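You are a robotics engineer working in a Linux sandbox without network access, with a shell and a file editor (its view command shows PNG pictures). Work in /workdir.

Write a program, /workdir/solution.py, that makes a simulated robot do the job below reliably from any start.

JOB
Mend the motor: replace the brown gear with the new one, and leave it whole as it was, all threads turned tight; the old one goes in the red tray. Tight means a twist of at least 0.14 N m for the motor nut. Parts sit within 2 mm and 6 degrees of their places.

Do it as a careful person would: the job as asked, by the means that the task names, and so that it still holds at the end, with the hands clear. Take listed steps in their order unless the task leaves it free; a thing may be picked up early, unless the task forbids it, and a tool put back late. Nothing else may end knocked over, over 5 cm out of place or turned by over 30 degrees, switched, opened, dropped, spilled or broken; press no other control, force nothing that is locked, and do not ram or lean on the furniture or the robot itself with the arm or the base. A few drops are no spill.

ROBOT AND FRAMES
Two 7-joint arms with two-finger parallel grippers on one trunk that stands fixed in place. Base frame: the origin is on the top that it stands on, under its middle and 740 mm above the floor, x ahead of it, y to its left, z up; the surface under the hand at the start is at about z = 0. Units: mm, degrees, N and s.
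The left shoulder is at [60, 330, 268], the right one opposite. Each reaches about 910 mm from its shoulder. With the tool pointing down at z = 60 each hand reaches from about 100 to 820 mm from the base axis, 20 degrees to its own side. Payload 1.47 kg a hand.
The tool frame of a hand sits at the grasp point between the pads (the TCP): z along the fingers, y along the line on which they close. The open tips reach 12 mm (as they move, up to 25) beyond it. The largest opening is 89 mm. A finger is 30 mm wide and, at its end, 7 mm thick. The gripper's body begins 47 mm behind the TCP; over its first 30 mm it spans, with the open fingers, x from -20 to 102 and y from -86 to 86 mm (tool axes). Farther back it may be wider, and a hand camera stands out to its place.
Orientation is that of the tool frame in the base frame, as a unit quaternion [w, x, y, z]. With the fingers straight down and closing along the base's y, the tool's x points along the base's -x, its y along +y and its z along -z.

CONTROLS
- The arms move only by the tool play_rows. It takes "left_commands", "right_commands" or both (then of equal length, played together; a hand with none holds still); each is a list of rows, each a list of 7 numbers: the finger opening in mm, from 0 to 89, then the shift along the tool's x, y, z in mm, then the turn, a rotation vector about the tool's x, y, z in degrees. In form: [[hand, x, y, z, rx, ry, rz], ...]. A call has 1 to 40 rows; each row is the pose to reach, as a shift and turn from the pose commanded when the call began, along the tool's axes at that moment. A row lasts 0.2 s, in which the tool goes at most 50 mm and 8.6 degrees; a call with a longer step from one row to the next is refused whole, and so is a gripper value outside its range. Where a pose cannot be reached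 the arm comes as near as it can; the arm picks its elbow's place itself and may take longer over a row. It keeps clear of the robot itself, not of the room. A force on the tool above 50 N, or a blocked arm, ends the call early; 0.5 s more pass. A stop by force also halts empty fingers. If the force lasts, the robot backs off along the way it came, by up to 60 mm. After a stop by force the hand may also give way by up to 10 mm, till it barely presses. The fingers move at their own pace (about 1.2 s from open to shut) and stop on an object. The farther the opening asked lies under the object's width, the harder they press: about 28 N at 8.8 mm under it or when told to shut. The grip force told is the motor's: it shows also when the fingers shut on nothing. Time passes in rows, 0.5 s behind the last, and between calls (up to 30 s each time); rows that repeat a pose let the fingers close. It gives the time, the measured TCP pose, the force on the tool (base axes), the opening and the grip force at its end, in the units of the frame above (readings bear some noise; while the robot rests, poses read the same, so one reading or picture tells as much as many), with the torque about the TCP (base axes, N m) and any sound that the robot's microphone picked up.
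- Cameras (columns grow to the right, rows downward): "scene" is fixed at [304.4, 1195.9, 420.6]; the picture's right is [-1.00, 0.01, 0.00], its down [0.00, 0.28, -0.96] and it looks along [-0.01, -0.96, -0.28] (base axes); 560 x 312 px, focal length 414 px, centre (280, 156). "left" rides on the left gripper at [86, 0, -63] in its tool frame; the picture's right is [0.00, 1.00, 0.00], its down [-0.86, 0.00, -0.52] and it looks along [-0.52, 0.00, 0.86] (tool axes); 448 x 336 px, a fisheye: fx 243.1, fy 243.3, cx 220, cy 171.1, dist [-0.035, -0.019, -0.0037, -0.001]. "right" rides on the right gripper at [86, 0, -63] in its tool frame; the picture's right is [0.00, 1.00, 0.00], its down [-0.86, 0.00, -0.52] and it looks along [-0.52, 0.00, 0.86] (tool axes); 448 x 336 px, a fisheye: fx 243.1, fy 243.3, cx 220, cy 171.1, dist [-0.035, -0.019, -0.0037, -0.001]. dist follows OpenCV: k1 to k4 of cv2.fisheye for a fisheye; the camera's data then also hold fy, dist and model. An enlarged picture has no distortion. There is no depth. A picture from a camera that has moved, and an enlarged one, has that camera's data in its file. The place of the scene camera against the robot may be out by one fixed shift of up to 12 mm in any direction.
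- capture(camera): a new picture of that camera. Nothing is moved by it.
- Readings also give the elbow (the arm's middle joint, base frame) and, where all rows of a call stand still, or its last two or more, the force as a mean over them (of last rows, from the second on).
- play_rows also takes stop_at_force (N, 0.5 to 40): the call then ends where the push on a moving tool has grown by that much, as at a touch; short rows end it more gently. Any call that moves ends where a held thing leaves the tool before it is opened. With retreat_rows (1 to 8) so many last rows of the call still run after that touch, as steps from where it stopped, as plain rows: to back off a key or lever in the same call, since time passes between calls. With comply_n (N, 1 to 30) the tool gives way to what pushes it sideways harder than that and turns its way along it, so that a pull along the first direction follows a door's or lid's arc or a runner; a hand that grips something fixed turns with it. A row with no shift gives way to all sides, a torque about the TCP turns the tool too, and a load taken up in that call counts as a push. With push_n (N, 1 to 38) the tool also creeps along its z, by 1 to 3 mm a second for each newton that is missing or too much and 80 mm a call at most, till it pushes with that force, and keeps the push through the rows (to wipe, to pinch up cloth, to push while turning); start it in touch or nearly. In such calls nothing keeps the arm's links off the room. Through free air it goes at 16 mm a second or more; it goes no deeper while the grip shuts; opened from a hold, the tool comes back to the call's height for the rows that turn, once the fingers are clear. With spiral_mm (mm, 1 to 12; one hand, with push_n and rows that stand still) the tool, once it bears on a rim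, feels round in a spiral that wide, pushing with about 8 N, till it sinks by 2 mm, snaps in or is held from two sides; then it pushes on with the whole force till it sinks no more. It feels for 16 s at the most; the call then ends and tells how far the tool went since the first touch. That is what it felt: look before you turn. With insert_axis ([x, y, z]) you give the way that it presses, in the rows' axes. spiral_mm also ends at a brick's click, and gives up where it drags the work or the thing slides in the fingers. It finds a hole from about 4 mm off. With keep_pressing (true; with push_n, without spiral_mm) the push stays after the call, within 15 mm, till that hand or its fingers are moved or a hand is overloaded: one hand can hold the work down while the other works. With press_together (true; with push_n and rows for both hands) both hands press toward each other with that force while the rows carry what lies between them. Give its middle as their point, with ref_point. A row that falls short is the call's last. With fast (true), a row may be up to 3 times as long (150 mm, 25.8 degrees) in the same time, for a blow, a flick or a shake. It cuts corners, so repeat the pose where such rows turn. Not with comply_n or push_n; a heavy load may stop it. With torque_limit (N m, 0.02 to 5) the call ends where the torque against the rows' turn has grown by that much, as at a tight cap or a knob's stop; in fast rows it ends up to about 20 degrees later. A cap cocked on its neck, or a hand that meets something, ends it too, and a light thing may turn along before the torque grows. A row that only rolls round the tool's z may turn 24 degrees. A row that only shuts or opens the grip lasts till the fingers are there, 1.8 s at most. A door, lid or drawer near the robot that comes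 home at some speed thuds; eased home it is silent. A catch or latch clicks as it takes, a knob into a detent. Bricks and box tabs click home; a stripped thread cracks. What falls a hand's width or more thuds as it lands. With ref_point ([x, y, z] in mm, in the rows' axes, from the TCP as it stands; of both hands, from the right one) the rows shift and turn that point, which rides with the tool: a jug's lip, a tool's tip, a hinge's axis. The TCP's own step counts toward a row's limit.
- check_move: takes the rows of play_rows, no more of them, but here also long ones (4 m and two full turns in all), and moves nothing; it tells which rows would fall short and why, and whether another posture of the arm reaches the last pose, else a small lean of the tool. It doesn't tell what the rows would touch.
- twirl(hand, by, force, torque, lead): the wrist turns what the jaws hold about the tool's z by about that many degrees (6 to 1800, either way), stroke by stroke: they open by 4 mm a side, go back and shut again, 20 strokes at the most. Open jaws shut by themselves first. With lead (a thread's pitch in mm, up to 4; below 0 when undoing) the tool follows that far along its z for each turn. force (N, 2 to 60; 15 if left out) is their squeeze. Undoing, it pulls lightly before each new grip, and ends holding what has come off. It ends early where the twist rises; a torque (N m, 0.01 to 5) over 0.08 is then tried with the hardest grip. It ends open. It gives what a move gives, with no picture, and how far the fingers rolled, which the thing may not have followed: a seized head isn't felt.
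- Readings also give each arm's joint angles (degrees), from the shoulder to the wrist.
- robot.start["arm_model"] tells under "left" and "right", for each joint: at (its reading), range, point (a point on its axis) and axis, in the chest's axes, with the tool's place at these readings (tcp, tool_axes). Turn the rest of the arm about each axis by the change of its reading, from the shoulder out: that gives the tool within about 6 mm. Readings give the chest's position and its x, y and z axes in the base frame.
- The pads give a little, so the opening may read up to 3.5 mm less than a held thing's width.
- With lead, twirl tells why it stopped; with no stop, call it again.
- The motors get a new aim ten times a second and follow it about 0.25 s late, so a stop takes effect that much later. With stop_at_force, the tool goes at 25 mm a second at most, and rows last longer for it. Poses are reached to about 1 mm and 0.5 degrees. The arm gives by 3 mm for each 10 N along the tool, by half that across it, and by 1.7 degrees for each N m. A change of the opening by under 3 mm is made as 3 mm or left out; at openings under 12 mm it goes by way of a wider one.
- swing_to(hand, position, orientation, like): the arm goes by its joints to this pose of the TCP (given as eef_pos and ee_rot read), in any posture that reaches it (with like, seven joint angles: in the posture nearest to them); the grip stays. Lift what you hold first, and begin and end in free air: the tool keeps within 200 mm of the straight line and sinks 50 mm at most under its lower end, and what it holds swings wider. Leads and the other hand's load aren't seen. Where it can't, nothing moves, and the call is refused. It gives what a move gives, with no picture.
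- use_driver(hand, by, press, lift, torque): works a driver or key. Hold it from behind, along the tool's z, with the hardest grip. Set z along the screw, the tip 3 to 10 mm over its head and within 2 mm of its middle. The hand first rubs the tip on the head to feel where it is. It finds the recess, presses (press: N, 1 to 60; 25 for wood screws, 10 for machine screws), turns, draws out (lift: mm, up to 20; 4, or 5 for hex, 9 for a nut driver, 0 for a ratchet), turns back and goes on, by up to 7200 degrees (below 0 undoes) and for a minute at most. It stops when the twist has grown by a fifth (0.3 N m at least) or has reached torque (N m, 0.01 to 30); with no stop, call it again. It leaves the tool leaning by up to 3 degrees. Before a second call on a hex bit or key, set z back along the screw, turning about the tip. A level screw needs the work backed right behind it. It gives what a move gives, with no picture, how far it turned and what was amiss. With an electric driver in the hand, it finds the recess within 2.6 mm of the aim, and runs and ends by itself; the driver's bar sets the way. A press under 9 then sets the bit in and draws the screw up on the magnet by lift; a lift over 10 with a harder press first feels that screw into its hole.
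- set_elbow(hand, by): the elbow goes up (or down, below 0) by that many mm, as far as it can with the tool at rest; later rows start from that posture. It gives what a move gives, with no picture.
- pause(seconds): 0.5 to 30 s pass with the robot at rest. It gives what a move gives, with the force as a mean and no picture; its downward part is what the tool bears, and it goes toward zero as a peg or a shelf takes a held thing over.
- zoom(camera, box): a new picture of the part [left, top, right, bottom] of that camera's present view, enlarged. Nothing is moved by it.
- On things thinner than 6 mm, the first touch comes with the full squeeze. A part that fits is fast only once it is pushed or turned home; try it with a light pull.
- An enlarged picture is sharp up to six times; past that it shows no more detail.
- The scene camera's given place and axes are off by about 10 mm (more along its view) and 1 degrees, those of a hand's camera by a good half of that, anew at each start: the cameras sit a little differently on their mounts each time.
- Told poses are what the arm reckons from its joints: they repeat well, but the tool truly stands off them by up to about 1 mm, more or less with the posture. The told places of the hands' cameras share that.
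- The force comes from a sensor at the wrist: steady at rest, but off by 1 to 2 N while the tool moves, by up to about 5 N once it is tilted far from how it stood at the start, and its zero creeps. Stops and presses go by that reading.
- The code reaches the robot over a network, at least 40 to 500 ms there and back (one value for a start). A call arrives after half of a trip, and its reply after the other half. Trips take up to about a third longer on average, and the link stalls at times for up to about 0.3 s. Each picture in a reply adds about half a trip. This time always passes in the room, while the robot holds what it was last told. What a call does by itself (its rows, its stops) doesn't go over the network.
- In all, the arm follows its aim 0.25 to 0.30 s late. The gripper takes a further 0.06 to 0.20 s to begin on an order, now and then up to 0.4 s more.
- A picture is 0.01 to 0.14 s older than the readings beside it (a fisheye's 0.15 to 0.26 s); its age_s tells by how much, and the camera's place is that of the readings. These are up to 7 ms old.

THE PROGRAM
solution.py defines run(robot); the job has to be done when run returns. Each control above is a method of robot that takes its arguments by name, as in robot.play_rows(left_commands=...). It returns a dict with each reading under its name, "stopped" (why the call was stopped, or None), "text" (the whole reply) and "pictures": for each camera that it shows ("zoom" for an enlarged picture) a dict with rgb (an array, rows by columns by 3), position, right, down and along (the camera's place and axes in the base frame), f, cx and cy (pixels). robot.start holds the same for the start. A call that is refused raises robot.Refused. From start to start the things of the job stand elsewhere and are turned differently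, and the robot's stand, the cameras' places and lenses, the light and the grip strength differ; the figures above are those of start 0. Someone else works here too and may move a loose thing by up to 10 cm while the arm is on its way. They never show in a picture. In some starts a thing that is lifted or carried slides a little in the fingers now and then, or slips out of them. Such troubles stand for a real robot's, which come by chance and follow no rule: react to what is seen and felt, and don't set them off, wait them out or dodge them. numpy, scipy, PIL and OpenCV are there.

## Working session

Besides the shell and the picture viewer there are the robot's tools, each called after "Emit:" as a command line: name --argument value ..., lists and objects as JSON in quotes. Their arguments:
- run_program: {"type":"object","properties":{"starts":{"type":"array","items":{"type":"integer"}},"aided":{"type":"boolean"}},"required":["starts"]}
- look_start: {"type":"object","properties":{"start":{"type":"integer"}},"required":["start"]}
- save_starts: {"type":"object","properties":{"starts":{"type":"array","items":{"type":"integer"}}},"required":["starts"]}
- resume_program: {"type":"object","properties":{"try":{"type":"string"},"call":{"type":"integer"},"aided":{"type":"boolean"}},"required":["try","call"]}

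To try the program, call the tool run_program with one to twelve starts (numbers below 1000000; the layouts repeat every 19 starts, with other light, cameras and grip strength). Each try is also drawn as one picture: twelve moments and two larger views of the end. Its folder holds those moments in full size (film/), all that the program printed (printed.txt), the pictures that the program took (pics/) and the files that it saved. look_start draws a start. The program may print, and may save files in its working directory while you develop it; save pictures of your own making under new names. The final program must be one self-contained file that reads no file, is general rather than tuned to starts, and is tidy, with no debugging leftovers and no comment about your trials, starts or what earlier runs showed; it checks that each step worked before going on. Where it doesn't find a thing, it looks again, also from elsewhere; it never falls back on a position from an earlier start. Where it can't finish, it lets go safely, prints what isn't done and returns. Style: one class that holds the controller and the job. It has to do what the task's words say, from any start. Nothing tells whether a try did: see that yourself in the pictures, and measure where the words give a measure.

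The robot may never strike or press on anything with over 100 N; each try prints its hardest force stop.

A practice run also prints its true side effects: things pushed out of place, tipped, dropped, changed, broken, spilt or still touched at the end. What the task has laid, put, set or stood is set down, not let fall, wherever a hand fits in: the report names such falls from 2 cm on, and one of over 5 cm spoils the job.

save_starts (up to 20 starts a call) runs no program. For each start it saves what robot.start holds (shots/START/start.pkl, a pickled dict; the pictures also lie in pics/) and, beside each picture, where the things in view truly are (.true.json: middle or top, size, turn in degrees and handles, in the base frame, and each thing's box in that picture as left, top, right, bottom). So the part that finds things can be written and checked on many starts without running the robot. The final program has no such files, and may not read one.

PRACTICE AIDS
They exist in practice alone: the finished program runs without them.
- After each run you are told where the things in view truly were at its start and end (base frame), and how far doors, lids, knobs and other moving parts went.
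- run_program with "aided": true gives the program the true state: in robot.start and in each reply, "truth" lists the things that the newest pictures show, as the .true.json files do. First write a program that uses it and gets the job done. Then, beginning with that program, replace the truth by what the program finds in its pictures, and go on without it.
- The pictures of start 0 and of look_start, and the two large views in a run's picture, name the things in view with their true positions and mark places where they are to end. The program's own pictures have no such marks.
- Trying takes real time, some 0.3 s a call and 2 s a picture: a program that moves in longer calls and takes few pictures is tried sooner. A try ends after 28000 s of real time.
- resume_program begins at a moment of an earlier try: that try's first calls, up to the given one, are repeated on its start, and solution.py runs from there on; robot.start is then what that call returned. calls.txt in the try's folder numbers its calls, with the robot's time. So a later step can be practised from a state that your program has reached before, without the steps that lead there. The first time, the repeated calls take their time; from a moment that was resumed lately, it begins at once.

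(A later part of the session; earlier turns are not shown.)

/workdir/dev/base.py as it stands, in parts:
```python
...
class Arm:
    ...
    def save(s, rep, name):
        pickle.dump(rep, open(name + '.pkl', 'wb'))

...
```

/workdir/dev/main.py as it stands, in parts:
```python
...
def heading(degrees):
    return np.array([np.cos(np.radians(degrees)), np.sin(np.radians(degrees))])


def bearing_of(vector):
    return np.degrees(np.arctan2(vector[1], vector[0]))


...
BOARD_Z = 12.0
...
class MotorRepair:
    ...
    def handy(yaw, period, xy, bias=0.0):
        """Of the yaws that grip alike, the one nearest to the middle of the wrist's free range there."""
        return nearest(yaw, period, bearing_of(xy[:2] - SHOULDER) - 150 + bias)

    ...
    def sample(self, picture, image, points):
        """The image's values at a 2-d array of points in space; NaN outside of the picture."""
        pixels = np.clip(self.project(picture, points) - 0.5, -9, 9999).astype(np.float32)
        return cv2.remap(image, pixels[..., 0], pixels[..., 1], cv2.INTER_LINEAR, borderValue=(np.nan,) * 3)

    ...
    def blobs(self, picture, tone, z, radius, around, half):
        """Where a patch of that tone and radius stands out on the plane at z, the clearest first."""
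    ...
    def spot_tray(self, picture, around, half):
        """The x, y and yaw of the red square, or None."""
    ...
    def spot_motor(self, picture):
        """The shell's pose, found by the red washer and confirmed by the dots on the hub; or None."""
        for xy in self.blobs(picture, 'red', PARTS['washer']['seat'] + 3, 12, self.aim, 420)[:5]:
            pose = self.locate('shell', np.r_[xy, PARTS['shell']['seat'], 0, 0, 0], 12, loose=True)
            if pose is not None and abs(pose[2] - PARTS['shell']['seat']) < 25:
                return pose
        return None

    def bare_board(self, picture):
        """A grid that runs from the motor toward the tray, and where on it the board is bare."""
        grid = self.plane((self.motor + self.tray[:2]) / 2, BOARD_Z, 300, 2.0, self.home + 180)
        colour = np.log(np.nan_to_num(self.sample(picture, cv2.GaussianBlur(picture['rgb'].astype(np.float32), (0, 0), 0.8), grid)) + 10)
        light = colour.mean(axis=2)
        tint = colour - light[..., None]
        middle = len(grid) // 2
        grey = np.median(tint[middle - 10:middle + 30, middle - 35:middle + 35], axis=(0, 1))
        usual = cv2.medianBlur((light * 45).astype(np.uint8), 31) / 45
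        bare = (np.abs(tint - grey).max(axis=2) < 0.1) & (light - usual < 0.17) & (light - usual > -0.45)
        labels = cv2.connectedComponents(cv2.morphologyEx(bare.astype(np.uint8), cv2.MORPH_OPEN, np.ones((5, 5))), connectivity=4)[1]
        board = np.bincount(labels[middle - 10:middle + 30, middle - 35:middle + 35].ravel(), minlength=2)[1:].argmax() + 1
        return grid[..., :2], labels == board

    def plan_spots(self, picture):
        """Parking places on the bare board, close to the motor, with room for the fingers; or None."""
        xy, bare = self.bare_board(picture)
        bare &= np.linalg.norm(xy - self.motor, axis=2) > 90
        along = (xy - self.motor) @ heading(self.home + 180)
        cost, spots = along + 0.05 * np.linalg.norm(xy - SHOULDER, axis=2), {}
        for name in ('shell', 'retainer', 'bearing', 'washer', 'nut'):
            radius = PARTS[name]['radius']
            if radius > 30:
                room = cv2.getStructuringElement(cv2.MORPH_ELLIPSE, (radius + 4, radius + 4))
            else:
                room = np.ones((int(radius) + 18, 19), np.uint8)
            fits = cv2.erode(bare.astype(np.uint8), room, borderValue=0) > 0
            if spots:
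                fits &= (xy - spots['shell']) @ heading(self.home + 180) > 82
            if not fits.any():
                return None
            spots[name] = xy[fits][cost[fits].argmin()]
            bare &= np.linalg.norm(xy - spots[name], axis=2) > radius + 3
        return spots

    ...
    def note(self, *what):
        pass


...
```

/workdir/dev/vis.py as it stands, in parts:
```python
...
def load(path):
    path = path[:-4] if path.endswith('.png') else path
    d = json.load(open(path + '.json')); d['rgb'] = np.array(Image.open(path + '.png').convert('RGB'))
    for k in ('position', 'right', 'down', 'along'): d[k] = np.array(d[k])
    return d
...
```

```bash
cd /workdir && python3 dev/mont.py /tmp/m.png 3 1 start0/pics/000_scene.png start0/pics/000_left.png start0/pics/000_right.png && echo ok; cat dev/x1.py; cat dev/mont.py
```

```text
ok

def tip(w):
    return float(np.interp(w, [0, 10, 19, 25, 30, 38, 45, 55, 70, 89], [24.7, 25.2, 25.3, 25.3, 25.0, 24.5, 23.8, 22.3, 18.9, 12.5]))
def things(rep):
    t = rep.get('truth')
    t = t if isinstance(t, list) else t.get('things', t)
    return {o['name']: o for o in t if 'centre' in o}
def run(robot):
    a = Ctl(robot); T = things(robot.start)
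    def note(rep, show=()):
        for n, o in things(rep).items():
            rel = (np.array(o['centre']) - a.tcp) @ a.turn
            if n == 'gear' and a.grip == 0: odd = np.abs(rel - [0, 0, 20.5]).max() > 2 or o['tilt'] > 1 or abs(o['yaw'] + 135) > 1.5
            else: odd = 'plug' not in n and n in T and np.abs(np.array(o['centre']) - T[n]['centre']).max() > 1.5
            if odd:
                print('    >', rep['t'] if 't' in rep else '', n, o['centre'], o.get('yaw'), o.get('tilt'), 'rel tcp', np.round((np.array(o['centre']) - a.tcp) @ a.turn, 1))
            T[n] = o
    def zoom(P, half, show=()):
        q = a.turn.T @ (np.array(P, float) - a.aim) - np.array([86, 0, -63.0])
        x, y, z = q[1], -0.856 * q[0] - 0.517 * q[2], -0.517 * q[0] + 0.856 * q[2]
        r = np.hypot(x, y); th = np.arctan2(r, z); d = th * (1 - 0.035 * th ** 2 - 0.019 * th ** 4)
        u, v = 220 + 243.1 * d * x / r, 171.1 + 243.1 * d * y / r
        u = np.clip(u, half, 448 - half); v = np.clip(v, half * .75, 336 - half * .75)
        note(robot.zoom(camera='left', box=[float(u - half), float(v - half * .75), float(u + half), float(v + half * .75)]), show)
    d = np.array([300, -200, 420]) - np.array(robot.start['right_eef_pos']); d = d @ a.rotation(robot.start['right_ee_rot']); n = int(np.linalg.norm(d) / 45) + 1
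    robot.play_rows(right_commands=[[89.0] + [float(v) for v in d * (i + 1) / n] + [0, 0, 0] for i in range(n)])
    a.now = robot.swing_to(hand='left', position=[340., 330., 340.], orientation=[float(v) for v in np.roll(Rotation.from_matrix(a.facing(-135)).as_quat(), 1)], like=[-6, -50, 22, 140, 21, 84, 44])
    a.aim, a.yaw, a.turn = np.array([340., 330., 340.]), -135.0, a.facing(-135)
    print('swing', a.now['t'], a.tcp, a.now['left_joint angles'])
    note(robot.capture(camera='left'))
    M = np.array(T['motor shell']['centre'][:2])
    a.move(dict(xy=M, z=250)); note(robot.capture(camera='left'))
    M = np.array(T['motor shell']['centre'][:2]); H = np.r_[M, 122]
    zoom(H, 42)
    a.move(dict(xy=M + [-40, -40], z=190)); zoom(H, 55)
    a.move(dict(xy=M, z=175)); zoom(H, 55)
    a.move(dict(yaw=-285)); zoom(H, 55)
    a.move(dict(yaw=-205), dict(xy=M + [20, 40], z=200)); zoom(H, 55)
    a.move(dict(yaw=-135), dict(z=220))
    for k in range(2):
        G = np.array(T['gear']['centre'])
        a.move(dict(xy=G, grip=55), dict(z=G[2] + 85)); note(robot.capture(camera='left'))
        if np.linalg.norm(G - T['gear']['centre']) < 3: break
        a.move(dict(z=220))
    G = np.array(T['gear']['centre']); zoom(G + [0, 0, 6], 50, ['gear'])
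    a.move(dict(xy=G, z=G[2] + 35, step=25))
    a.move(dict(z=G[2] - 4 + tip(38), step=4)); a.move(dict(grip=0))
    hand = lambda: zoom(a.aim - [0, 0, 15], 60, ['gear'])
    hand()
    a.move(dict(z=a.aim[2] + 10, step=5), dict(z=180, step=30)); hand()
    for k in range(3):
        if a.now['left_gripper_width'] < 20: break
        a.move(dict(xy=M + [70, 70]), dict(z=120)); hand()
        if a.now['left_gripper_width'] < 20: break
        a.move(dict(z=180), dict(xy=G)); hand()
    note(robot.capture(camera='left'))
    if a.now['left_gripper_width'] > 20:
        a.move(dict(z=G[2] + 40, step=25)); a.move(dict(z=G[2] + 15, step=2), stop_at_force=3); a.move(dict(grip=55), dict(z=150))
import sys
from PIL import Image, ImageDraw
def mont(files, out, n=3, scale=1.0):
    ims=[Image.open(f).convert('RGB') for f in files]
    ims=[i.resize((int(i.width*scale),int(i.height*scale)),Image.LANCZOS) for i in ims]
    w=max(i.width for i in ims); h=max(i.height for i in ims)
    n=min(n,len(ims))
    im=Image.new('RGB',(w*n,h*((len(ims)+n-1)//n)))
    for k,i in enumerate(ims):
        ImageDraw.Draw(i).text((3,3),'/'.join(files[k].split('/')[-3::2]),fill=(255,255,0))
        im.paste(i,((k%n)*w,(k//n)*h))
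    im.save(out)
if __name__=='__main__':
    mont(sys.argv[4:], sys.argv[1], int(sys.argv[2]), float(sys.argv[3]))
```

```bash
cd /workdir && sed -n 385,420p dev/main.py; ls runs/018_start10 runs/018_start10/pics | head -60
```

```text
            self.tray = self.tray if tray is None else tray
            self.motor = self.motor if shell is None else shell[:2]
            if self.tray is not None and self.motor is not None:
                self.home = self.handy(bearing_of(self.tray[:2] - self.motor), 180, self.motor)
                self.spots = self.plan_spots(picture)
                if self.spots:
                    found = self.blobs(picture, 'blue', BOARD_Z + 20, 9, self.tray, 300)
                    self.lying['gear'] = np.r_[found[0] if found else self.tray[:2], BOARD_Z + 8, 0, 0, 0]
                    return
        raise RuntimeError('the motor, the tray or room to park the parts was not found')

    def calibrate(self):
        """Learn how the camera sits on the hand from views of the hub at several heights and yaws."""
        shell, sightings = PARTS['shell'], []
        for back, z, turn in ((0, 250, 0), (55, 195, 0), (0, 178, 0), (0, 178, -140)):
            self.travel(self.motor - back * heading(self.home + 180), z, self.home + turn)
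            guess = np.r_[self.motor, shell['seat'], self.home, 0, 0]
            picture = self.close_up(guess[:3] + [0, 0, shell['height']], 36)
            pose = self.fit(picture, 'shell', guess, 14, loose=True)
            if pose is None:
                return False
            top = pose[:3] + Rotation.from_rotvec([*pose[4:], 0], degrees=True).apply([0, 0, shell['height']])
            sightings.append((picture, self.in_camera(picture, top, self.mount)))
            self.motor = top[:2] if len(sightings) == 1 else self.motor

        def misfit(x):
            top = np.r_[x[6:], shell['seat'] + shell['height']]
            return np.concatenate([self.in_camera(p, top, x[:6]) - seen for p, seen in sightings] + [x[:6] * np.repeat([0.06, 0.5], 3)])

        result = least_squares(misfit, np.r_[self.mount, self.motor])
        self.note('calibration', result.x, result.fun[:-6])
        if np.abs(result.fun[:-6]).max() > 1.0:
            return False
        self.mount, self.motor = result.x[:6], result.x[6:]
        return True

runs/018_start10:
calls.txt
film
film.png
pics
printed.txt
solution.py

runs/018_start10/pics:
000_left.json
000_left.png
000_right.json
000_right.png
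000_scene.json
000_scene.png
004_left.json
004_left.png
006_left.json
006_left.png
007_zoom.json
007_zoom.png
009_zoom.json
009_zoom.png
011_zoom.json
011_zoom.png
014_zoom.json
014_zoom.png
016_zoom.json
016_zoom.png
020_left.json
020_left.png
021_zoom.json
021_zoom.png
025_zoom.json
025_zoom.png
028_zoom.json
028_zoom.png
030_zoom.json
030_zoom.png
033_zoom.json
033_zoom.png
035_zoom.json
035_zoom.png
037_zoom.json
037_zoom.png
040_zoom.json
040_zoom.png
042_zoom.json
042_zoom.png
043_left.json
043_left.png
```

View /tmp/m.png

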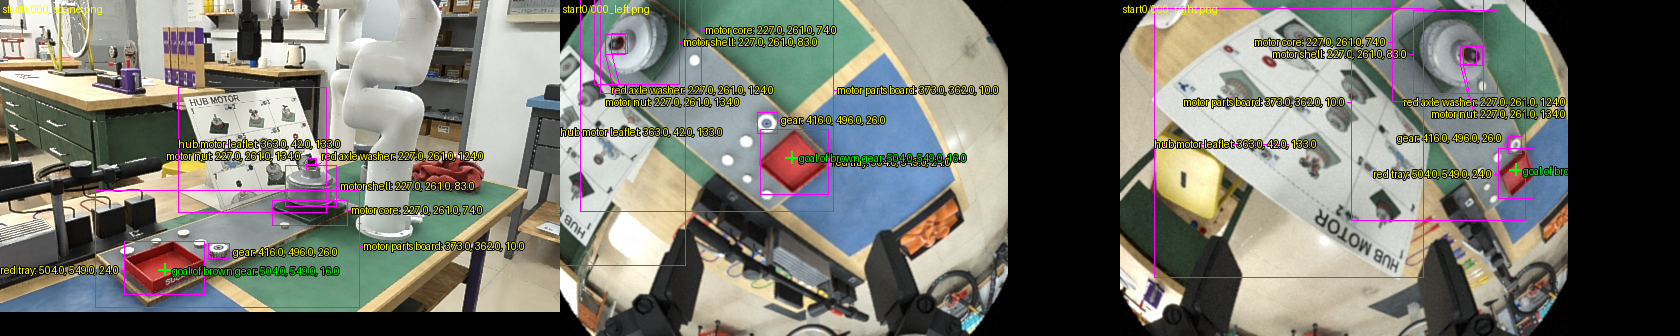

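```bash
cd /workdir && cat > dev/t5.py <<'EOF'
import sys, glob, pickle, json, time; sys.path.insert(0, 'dev')
from main import *
from PIL import Image
np.set_printoptions(precision=1, suppress=True, linewidth=200)
tiles = []
for i in range(19):
    class R: start = pickle.load(open(f'shots/{i}/start.pkl', 'rb'))
    tr = {}
    for cam in ('scene', 'left', 'right'):
        tr.update({o['name']: np.array(o['centre'][:2]) for o in json.load(open(f"shots/{i}/pics/000_{cam}.true.json"))['things'] if 'centre' in o})
    j = MotorRepair(R); p = R.start['pictures']['left']; t = time.time()
    j.tray = j.spot_tray(p, j.aim, 500); b = j.blobs(p, 'red', 125, 12, j.aim, 420)
    rank = [k for k, q in enumerate(b) if np.linalg.norm(q - tr['motor shell']) < 20]
    if j.tray is None: print(i, 'no tray'); continue
    j.motor = tr['motor shell']; j.home = j.handy(bearing_of(j.tray[:2] - j.motor), 180, j.motor)
    g = j.blobs(p, 'blue', 32, 9, j.tray, 300); sp = j.plan_spots(p)
    uv = lambda q: np.array([(q - j.motor) @ heading(-135) + 174.7, (q - j.motor) @ heading(-45) - 31.8]).round().astype(int).tolist()
    print(i, 'tray', j.tray - [*tr['red tray'], 0], 'motor rank', rank, len(b), b[rank[0]] - j.motor if rank else '', 'gear', uv(g[0]), len(g), round(j.home), sp and [uv(v) for v in sp.values()], f'{time.time()-t:.1f}')
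    xy, bare = j.bare_board(p); im = np.nan_to_num(j.sample(p, p['rgb'].astype(np.float32), np.dstack([xy, np.full(xy.shape[:2], 12.)])))
    im[bare] = im[bare] * [1, 1, .5]; tiles.append(im[70:240].astype(np.uint8))
tiles += [tiles[0] * 0] * (20 - len(tiles))
Image.fromarray(np.vstack([np.hstack(tiles[i:i + 5]) for i in range(0, 20, 5)])).save('/tmp/m.png')
EOF
python3 dev/t5.py
```

```text
0 tray [ 6.7  4.4 45. ] motor rank [0] 25 [10.2 15.9] gear [-364, 236] 6 -134 [[30, 24], [-53, -53], [-52, 21], [-76, 64], [-88, 10]] 0.2
1 tray [-3.8 -2.  45. ] motor rank [0] 29 [-1.3  3.5] gear [-353, 217] 8 -134 [[33, 31], [-47, -55], [-49, 17], [-50, 65], [-84, 50]] 0.2
2 tray [-2.2  3.4 45. ] motor rank [0] 32 [ 6.3 10.4] gear [-358, 217] 9 -133 [[32, 28], [-47, -53], [-50, 17], [-75, 61], [-85, 8]] 0.1
3 tray [ 2.7  9.4 45. ] motor rank [0] 32 [ 2.2 16.9] gear [-370, 224] 9 -133 [[213, -249], [129, -191], [132, -265], [101, -306], [95, -254]] 0.1
4 tray [ 2.8 -2.4 45. ] motor rank [0] 35 [ 6.8 15.1] gear [-291, 223] 7 -134 [[32, 28], [-51, -51], [-52, 17], [-53, 63], [-87, 51]] 0.1
5 tray [-5.1  9.4 45. ] motor rank [0] 19 [ 2.4 18.9] gear [-362, 204] 5 -132 [[28, 19], [-50, -60], [-53, 10], [-79, 52], [-89, 0]] 0.1
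6 tray [-12.5  -5.5  43.9] motor rank [3] 22 [-6.2 12.7] gear [-278, 204] 10 -133 [[223, -200], [143, -263], [140, -195], [84, 51], [90, -307]] 0.2
7 tray [-0.5 -5.9 45. ] motor rank [3] 25 [7.5 7.6] gear [-587, -86] 6 -134 [[32, 29], [-49, -52], [-50, 18], [-50, 64], [-84, 51]] 0.2
8 tray [-8.1 -5.9 45. ] motor rank [0] 24 [-3.1 13.6] gear [-341, 217] 6 -134 [[221, -249], [138, -191], [139, -261], [112, -305], [103, -254]] 0.1
9 tray [-5.5 -5.8 45. ] motor rank [0] 31 [-6.   3.2] gear [-324, 268] 8 -134 [[31, 27], [-49, -55], [-50, 13], [-51, 59], [-85, 47]] 0.1
10 tray [-2.7 -3.5 45. ] motor rank [0] 29 [1.8 6.5] gear [-292, 229] 6 -134 [[33, 31], [-47, -50], [-48, 18], [-49, 64], [-83, 51]] 0.1
11 tray [-0.1  6.7 45. ] motor rank [0] 31 [ 1.4 12.2] gear [-366, 218] 9 -133 [[30, 23], [-49, -57], [-51, 13], [-53, 59], [-87, 46]] 0.2
12 tray [-4.2 -3.6 45. ] motor rank [1] 33 [0.3 9.4] gear [-293, 217] 11 -134 [[217, -199], [136, -261], [135, -187], [93, 60], [83, -304]] 0.1Traceback (most recent call last):
  File "/workdir/dev/t5.py", line 18, in <module>
    print(i, 'tray', j.tray - [*tr['red tray'], 0], 'motor rank', rank, len(b), b[rank[0]] - j.motor if rank else '', 'gear', uv(g[0]), len(g), round(j.home), sp and [uv(v) for v in sp.values()], f'{time.time()-t:.1f}')
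                                ~~^^^^^^^^^^^^
KeyError: 'red tray'
```

View /tmp/m.png

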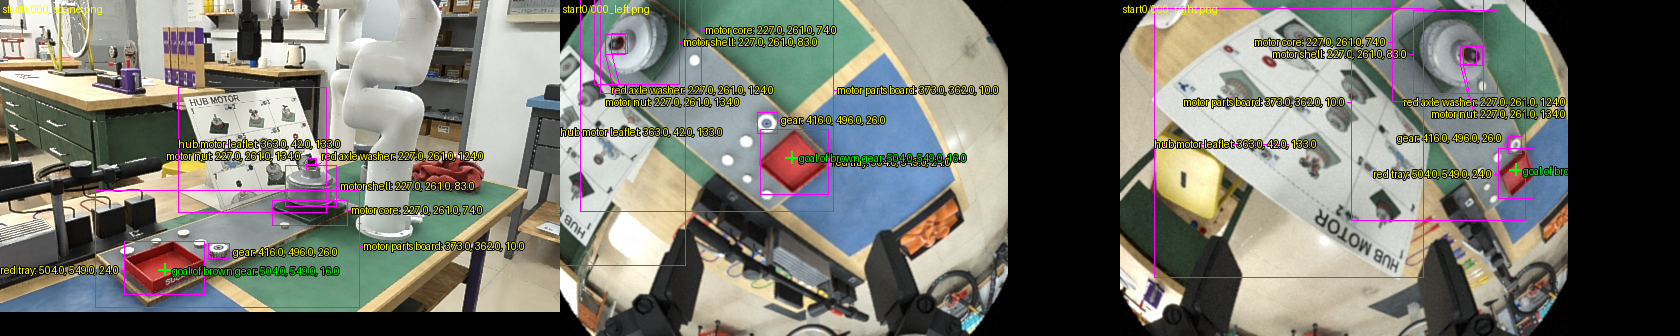

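```bash
cd /workdir && python3 - <<'EOF'
import json
for i in range(19):
    names=set()
    for cam in ('scene','left','right'):
        d=json.load(open(f"shots/{i}/pics/000_{cam}.true.json"))
        names|={(o['name'],'centre' in o) for o in d['things']}
    print(i,[n for n in sorted(names) if 'plug' not in n[0] and 'lead' not in n[0]])
EOF
python3 dev/mont.py /tmp/m.png 3 1 shots/13/pics/000_scene.png shots/13/pics/000_left.png shots/13/pics/000_right.png && echo ok
```

```text
0 [('gear', True), ('hub motor leaflet', True), ('motor core', True), ('motor nut', True), ('motor parts board', True), ('motor shell', True), ('red axle washer', True), ('red tray', False), ('red tray', True)]
1 [('gear', True), ('hub motor leaflet', True), ('motor core', True), ('motor nut', True), ('motor parts board', True), ('motor shell', True), ('red axle washer', True), ('red tray', False), ('red tray', True)]
2 [('gear', True), ('hub motor leaflet', True), ('motor core', True), ('motor nut', True), ('motor shell', True), ('red axle washer', True), ('red tray', False), ('red tray', True)]
3 [('gear', True), ('hub motor leaflet', True), ('motor core', True), ('motor nut', True), ('motor parts board', True), ('motor shell', True), ('red axle washer', True), ('red tray', False), ('red tray', True)]
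4 [('gear', True), ('hub motor leaflet', True), ('motor core', True), ('motor nut', True), ('motor parts board', True), ('motor shell', True), ('red axle washer', True), ('red tray', False), ('red tray', True)]
5 [('gear', True), ('hub motor leaflet', True), ('motor core', True), ('motor nut', True), ('motor shell', True), ('red axle washer', True), ('red tray', False), ('red tray', True)]
6 [('gear', True), ('hub motor leaflet', True), ('motor core', True), ('motor nut', True), ('motor parts board', True), ('motor shell', True), ('red axle washer', True), ('red tray', False), ('red tray', True)]
7 [('gear', True), ('hub motor leaflet', True), ('motor core', True), ('motor nut', True), ('motor parts board', True), ('motor shell', True), ('red axle washer', True), ('red tray', False), ('red tray', True)]
8 [('gear', True), ('hub motor leaflet', True), ('motor core', True), ('motor nut', True), ('motor parts board', True), ('motor shell', True), ('red axle washer', True), ('red tray', False), ('red tray', True)]
9 [('gear', True), ('hub motor leaflet', True), ('motor core', True), ('motor nut', True), ('motor parts board', True), ('motor shell', True), ('red axle washer', True), ('red tray', False), ('red tray', True)]
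10 [('gear', True), ('hub motor leaflet', True), ('motor core', True), ('motor nut', True), ('motor parts board', True), ('motor shell', True), ('red axle washer', True), ('red tray', False), ('red tray', True)]
11 [('gear', True), ('hub motor leaflet', True), ('motor core', True), ('motor nut', True), ('motor shell', True), ('red axle washer', True), ('red tray', False), ('red tray', True)]
12 [('gear', True), ('hub motor leaflet', True), ('motor core', True), ('motor nut', True), ('motor parts board', True), ('motor shell', True), ('red axle washer', True), ('red tray', False), ('red tray', True)]
13 [('gear', True), ('hub motor leaflet', True), ('motor core', True), ('motor nut', True), ('motor parts board', True), ('motor shell', True), ('red axle washer', True), ('red tray', False)]
14 [('gear', True), ('hub motor leaflet', True), ('motor core', True), ('motor nut', True), ('motor parts board', True), ('motor shell', True), ('red axle washer', True), ('red tray', False), ('red tray', True)]
15 [('gear', True), ('hub motor leaflet', True), ('motor core', True), ('motor nut', True), ('motor parts board', True), ('motor shell', True), ('red axle washer', True), ('red tray', False), ('red tray', True)]
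16 [('gear', True), ('hub motor leaflet', True), ('motor core', True), ('motor nut', True), ('motor parts board', True), ('motor shell', True), ('red axle washer', True), ('red tray', False), ('red tray', True)]
17 [('gear', True), ('hub motor leaflet', True), ('motor core', True), ('motor nut', True), ('motor parts board', True), ('motor shell', True), ('red axle washer', True), ('red tray', False), ('red tray', True)]
18 [('gear', True), ('hub motor leaflet', True), ('motor core', True), ('motor nut', True), ('motor parts board', True), ('motor shell', True), ('red axle washer', True), ('red tray', False), ('red tray', True)]
ok
```

View /tmp/m.png

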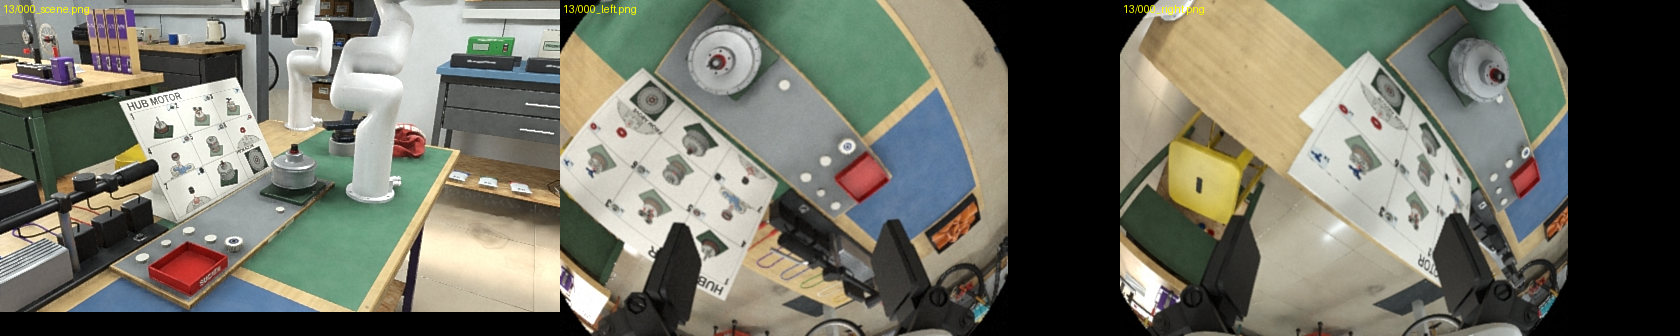

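```bash
cd /workdir && sed -i "s/j.tray - \[\*tr\['red tray'\], 0\]/j.tray - [*tr.get('red tray', (0, 0)), 0]/" dev/t5.py && python3 dev/t5.py | tail -6
```

```text
13 tray [527.  582.3  45. ] motor rank [7] 22 [-5.   6.8] gear [-186, 345] 8 -133 [[29, 23], [-51, -61], [-54, 9], [-56, 55], [-89, 42]] 0.2
14 tray [-9.1 -9.4 45. ] motor rank [5] 22 [-6.6  6.6] gear [-452, 43] 7 -134 [[222, -249], [131, -295], [137, -225], [93, 60], [75, -288]] 0.2
15 tray [-9.7 -5.1 45. ] motor rank [0] 37 [1.8 5.9] gear [-283, 209] 13 -133 [[30, 24], [-50, -54], [-52, 16], [-77, 59], [-88, 7]] 0.2
16 tray [ 4.4  5.  45. ] motor rank [] 29  gear [-361, 223] 5 -134 [[26, 13], [-54, -53], [-56, 17], [-85, 59], [-92, 8]] 0.2
17 tray [-3.7 -5.7 45. ] motor rank [0] 34 [1.8 9.8] gear [-349, 229] 8 -134 [[31, 26], [-50, -54], [-51, 16], [-52, 62], [-86, 50]] 0.2
18 tray [ 0.   3.1 45. ] motor rank [0] 25 [ 3.  17.6] gear [-355, 214] 5 -133 [[28, 18], [-52, -58], [-54, 12], [-55, 58], [-89, 45]] 0.2
```

View /tmp/m.png

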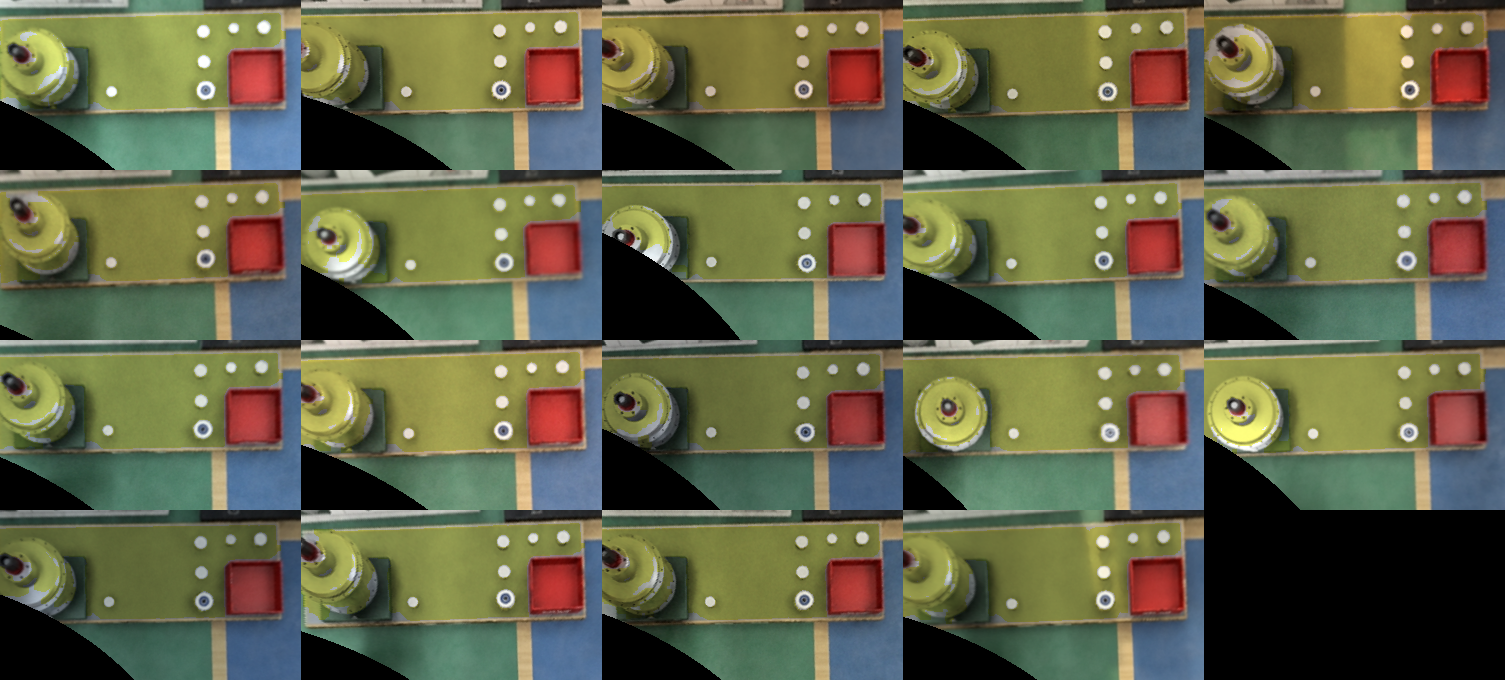

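```bash
cd /workdir && python3 - <<'EOF'
s = open('dev/main.py').read()
s = s.replace("""        bare = (np.abs(tint - grey).max(axis=2) < 0.1) & (light - usual < 0.17) & (light - usual > -0.45)
""", """        bare = (np.abs(tint - grey).max(axis=2) < 0.1) & (light - usual < 0.17) & (light - usual > -0.45) & (light > 3.4)
""")
s = s.replace("""    def plan_spots(self, picture):
        \"\"\"Parking places on the bare board, close to the motor, with room for the fingers; or None.\"\"\"
        xy, bare = self.bare_board(picture)
        bare &= np.linalg.norm(xy - self.motor, axis=2) > 90
        along = (xy - self.motor) @ heading(self.home + 180)
""", """    def plan_spots(self, xy, bare):
        \"\"\"Parking places on the bare board, close to the motor, with room for the fingers; or None.\"\"\"
        along = (xy - self.motor) @ heading(self.home + 180)
        bare = bare & (np.linalg.norm(xy - self.motor, axis=2) > 90) & (along > 0)
""")
s = s.replace("""                self.spots = self.plan_spots(picture)
                if self.spots:
                    found = self.blobs(picture, 'blue', BOARD_Z + 20, 9, self.tray, 300)
""", """                xy, bare = self.bare_board(picture)
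                self.spots = self.plan_spots(xy, bare)
                if self.spots:
                    board = cv2.convexHull(xy[bare].astype(np.float32))
                    found = [at for at in self.blobs(picture, 'blue', BOARD_Z + 20, 9, self.tray, 300)
                             if cv2.pointPolygonTest(board, at.tolist(), True) > 10]
                    self.note('survey', self.motor, self.tray, self.home, found, list(self.spots.values()))
""")
s = s.replace("12, self.aim, 420)[:5]:", "12, self.aim, 420)[:8]:").replace("PARTS['shell']['seat'], 0, 0, 0], 12, loose=True)", "PARTS['shell']['seat'], 0, 0, 0], 22, loose=True)")
open('dev/main.py', 'w').write(s)
t = open('dev/t5.py').read()
t = t.replace("g = j.blobs(p, 'blue', 32, 9, j.tray, 300); sp = j.plan_spots(p)", "xy, bare = j.bare_board(p); sp = j.plan_spots(xy, bare); board = cv2.convexHull(xy[bare].astype(np.float32)); g = [at for at in j.blobs(p, 'blue', 32, 9, j.tray, 300) if cv2.pointPolygonTest(board, at.tolist(), True) > 10]")
open('dev/t5.py', 'w').write(t)
EOF
python3 dev/t5.py | cut -c1-170; cat dev/main.py dev/hook.py > solution.py
```

```text
0 tray [ 6.7  4.4 45. ] motor rank [0] 25 [10.2 15.9] gear [-134, -62] 1 -134 [[30, 24], [-53, -53], [-52, 21], [-76, 64], [-88, 10]] 0.2
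1 tray [-3.8 -2.  45. ] motor rank [0] 29 [-1.3  3.5] gear [-123, -66] 2 -134 [[33, 31], [-47, -55], [-49, 17], [-50, 65], [-84, 50]] 0.2
2 tray [-2.2  3.4 45. ] motor rank [0] 32 [ 6.3 10.4] gear [-127, -68] 2 -133 [[32, 28], [-47, -53], [-50, 17], [-75, 61], [-85, 8]] 0.2
3 tray [ 2.7  9.4 45. ] motor rank [0] 32 [ 2.2 16.9] gear [-133, -69] 2 -133 [[30, 24], [-49, -59], [-51, 11], [-53, 57], [-86, 44]] 0.2
4 tray [ 2.8 -2.4 45. ] motor rank [0] 35 [ 6.8 15.1] gear [-130, -62] 1 -134 [[32, 28], [-51, -51], [-52, 17], [-53, 63], [-87, 51]] 0.2
5 tray [-5.1  9.4 45. ] motor rank [0] 19 [ 2.4 18.9] gear [-131, -74] 1 -132 [[28, 19], [-50, -60], [-53, 10], [-79, 52], [-89, 0]] 0.2
6 tray [-12.5  -5.5  43.9] motor rank [3] 22 [-6.2 12.7] gear [-117, -71] 1 -133 None 0.2
7 tray [-0.5 -5.9 45. ] motor rank [3] 25 [7.5 7.6] gear [-123, -62] 2 -134 [[32, 29], [-49, -52], [-50, 18], [-50, 64], [-84, 51]] 0.2
8 tray [-8.1 -5.9 45. ] motor rank [0] 24 [-3.1 13.6] gear [-118, -67] 1 -134 [[28, 18], [-54, -56], [-56, 14], [-81, 58], [-148, 38]] 0.2
9 tray [-5.5 -5.8 45. ] motor rank [0] 31 [-6.   3.2] gear [-120, -66] 1 -134 [[31, 27], [-49, -55], [-50, 13], [-51, 59], [-85, 47]] 0.2
10 tray [-2.7 -3.5 45. ] motor rank [0] 29 [1.8 6.5] gear [-122, -64] 1 -134 [[33, 31], [-47, -50], [-48, 18], [-49, 64], [-83, 51]] 0.2
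11 tray [-0.1  6.7 45. ] motor rank [0] 31 [ 1.4 12.2] gear [-129, -69] 2 -133 [[30, 23], [-49, -57], [-51, 13], [-53, 59], [-87, 46]] 0.2
12 tray [-4.2 -3.6 45. ] motor rank [1] 33 [0.3 9.4] gear [-122, -66] 2 -134 [[30, 23], [-50, -53], [-52, 29], [-88, 8], [-87, 62]] 0.2
13 tray [527.  582.3  45. ] motor rank [7] 22 [-5.   6.8] gear [-121, -71] 1 -133 [[29, 23], [-51, -61], [-54, 9], [-56, 55], [-89, 42]] 0.2
14 tray [-9.1 -9.4 45. ] motor rank [5] 22 [-6.6  6.6] gear [-117, -66] 1 -134 [[32, 27], [-50, -55], [-52, 13], [-53, 59], [-87, 47]] 0.2
15 tray [-9.7 -5.1 45. ] motor rank [0] 37 [1.8 5.9] gear [-119, -67] 2 -133 [[30, 24], [-50, -54], [-52, 16], [-77, 59], [-88, 7]] 0.2
16 tray [ 4.4  5.  45. ] motor rank [] 29  gear [-135, -66] 1 -134 [[26, 13], [-54, -53], [-56, 17], [-85, 59], [-92, 8]] 0.1
17 tray [-3.7 -5.7 45. ] motor rank [0] 34 [1.8 9.8] gear [-121, -64] 2 -134 [[31, 26], [-50, -54], [-51, 16], [-52, 62], [-86, 50]] 0.2
18 tray [ 0.   3.1 45. ] motor rank [0] 25 [ 3.  17.6] gear [-129, -67] 1 -133 [[28, 18], [-52, -58], [-54, 12], [-55, 58], [-89, 45]] 0.2
```

Emit:
run_program --starts '[0,1,2]' --aided true

```text
start 0: the program ran to its end; ended at 200 s after 75 calls; force stops 0; side effects: none; picture: runs/019_start0/film.png
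truly, at the start (base frame, mm): gear middle [416.0, 496.0, 26.0], turned -135.0 degrees; motor shell middle [227.0, 261.0, 83.0], turned -135.0 degrees; red axle washer middle [227.0, 261.0, 124.0], turned -135.0 degrees; motor nut middle [227.0, 261.0, 134.0], turned -135.0 degrees; red tray top [504.0, 549.0, 16.0], turned -135.0 degrees; hub motor leaflet middle [363.0, 42.0, 133.0], turned -134.0 degrees; red tray middle [504.0, 549.0, 24.0], turned -135.0 degrees; motor parts board middle [373.0, 362.0, 10.0], turned -135.0 degrees; motor core middle [227.0, 261.0, 74.0], turned -135.0 degrees
truly, at the end (base frame, mm): gear middle [416.0, 496.0, 26.0], turned -135.0 degrees; gear middle [220.0, 235.0, 81.0], turned -135.0 degrees; gear middle [253.0, 268.0, 81.0], turned -135.0 degrees; blue gear retainer middle [222.0, 266.0, 94.0], turned -135.0 degrees; axle bearing middle [428.0, 382.0, 16.0], turned -136.0 degrees; motor shell middle [378.0, 316.0, 51.0], turned -135.0 degrees; red axle washer middle [460.0, 349.0, 15.0], turned -135.0 degrees; motor nut middle [476.0, 382.0, 20.0], turned 16.0 degrees; brown gear middle [209.0, 279.0, 81.0], turned -135.0 degrees; red tray top [504.0, 549.0, 16.0], turned -135.0 degrees; motor core middle [227.0, 261.0, 74.0], turned -135.0 degrees; hub motor leaflet middle [363.0, 42.0, 133.0], turned -134.0 degrees; motor parts board middle [373.0, 362.0, 10.0], turned -135.0 degrees
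FAILED RuntimeError('the retainer was not found in the motor') 75

start 1: the program ran to its end; ended at 204 s after 74 calls; force stops 0; side effects: none; picture: runs/019_start1/film.png
truly, at the start (base frame, mm): gear middle [416.0, 426.0, 26.0], turned -135.0 degrees; motor shell middle [227.0, 190.0, 83.0], turned -135.0 degrees; red axle washer middle [227.0, 190.0, 124.0], turned -135.0 degrees; motor nut middle [227.0, 190.0, 134.0], turned -135.0 degrees; red tray top [504.0, 479.0, 16.0], turned -135.0 degrees; hub motor leaflet middle [441.0, 59.0, 133.0], turned -134.0 degrees; red tray middle [504.0, 479.0, 24.0], turned -135.0 degrees; motor core middle [227.0, 190.0, 74.0], turned -135.0 degrees; motor parts board middle [373.0, 291.0, 10.0], turned -135.0 degrees
truly, at the end (base frame, mm): gear middle [416.0, 425.0, 26.0], turned -135.0 degrees; gear middle [220.0, 164.0, 81.0], turned -135.0 degrees; gear middle [253.0, 197.0, 81.0], turned -135.0 degrees; blue gear retainer middle [222.0, 195.0, 94.0], turned -135.0 degrees; axle bearing middle [431.0, 302.0, 16.0], turned -135.0 degrees; motor shell middle [368.0, 247.0, 51.0], turned -135.0 degrees; red axle washer middle [435.0, 346.0, 15.0], turned -135.0 degrees; motor nut middle [467.0, 315.0, 20.0], turned 17.0 degrees; brown gear middle [208.0, 208.0, 81.0], turned -135.0 degrees; red tray top [504.0, 479.0, 16.0], turned -135.0 degrees; motor core middle [227.0, 190.0, 74.0], turned -135.0 degrees; hub motor leaflet middle [441.0, 59.0, 133.0], turned -134.0 degrees; motor parts board middle [373.0, 291.0, 10.0], turned -135.0 degrees
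FAILED RuntimeError('the retainer was not found in the motor') 74

start 2: the program ran to its end; ended at 211 s after 73 calls; force stops 0; side effects: none; picture: runs/019_start2/film.png
truly, at the start (base frame, mm): gear middle [416.0, 426.0, 26.0], turned -135.0 degrees; motor shell middle [227.0, 190.0, 83.0], turned -135.0 degrees; red axle washer middle [227.0, 190.0, 124.0], turned -135.0 degrees; motor nut middle [227.0, 190.0, 134.0], turned -135.0 degrees; red tray top [504.0, 479.0, 16.0], turned -135.0 degrees; hub motor leaflet middle [435.0, 57.0, 133.0], turned -135.0 degrees; red tray middle [504.0, 479.0, 24.0], turned -135.0 degrees; motor core middle [227.0, 190.0, 74.0], turned -135.0 degrees
truly, at the end (base frame, mm): gear middle [416.0, 426.0, 26.0], turned -135.0 degrees; gear middle [220.0, 164.0, 81.0], turned -135.0 degrees; gear middle [253.0, 197.0, 81.0], turned -135.0 degrees; blue gear retainer middle [222.0, 195.0, 94.0], turned -135.0 degrees; axle bearing middle [418.0, 323.0, 16.0], turned -135.0 degrees; motor shell middle [368.0, 258.0, 51.0], turned -135.0 degrees; red axle washer middle [452.0, 292.0, 15.0], turned -135.0 degrees; motor nut middle [466.0, 324.0, 20.0], turned 17.0 degrees; brown gear middle [209.0, 209.0, 81.0], turned -135.0 degrees; red tray top [504.0, 479.0, 16.0], turned -135.0 degrees; motor core middle [227.0, 190.0, 74.0], turned -135.0 degrees; hub motor leaflet middle [435.0, 57.0, 133.0], turned -135.0 degrees; motor parts board middle [373.0, 292.0, 10.0], turned -135.0 degrees
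FAILED RuntimeError('the retainer was not found in the motor') 73
```

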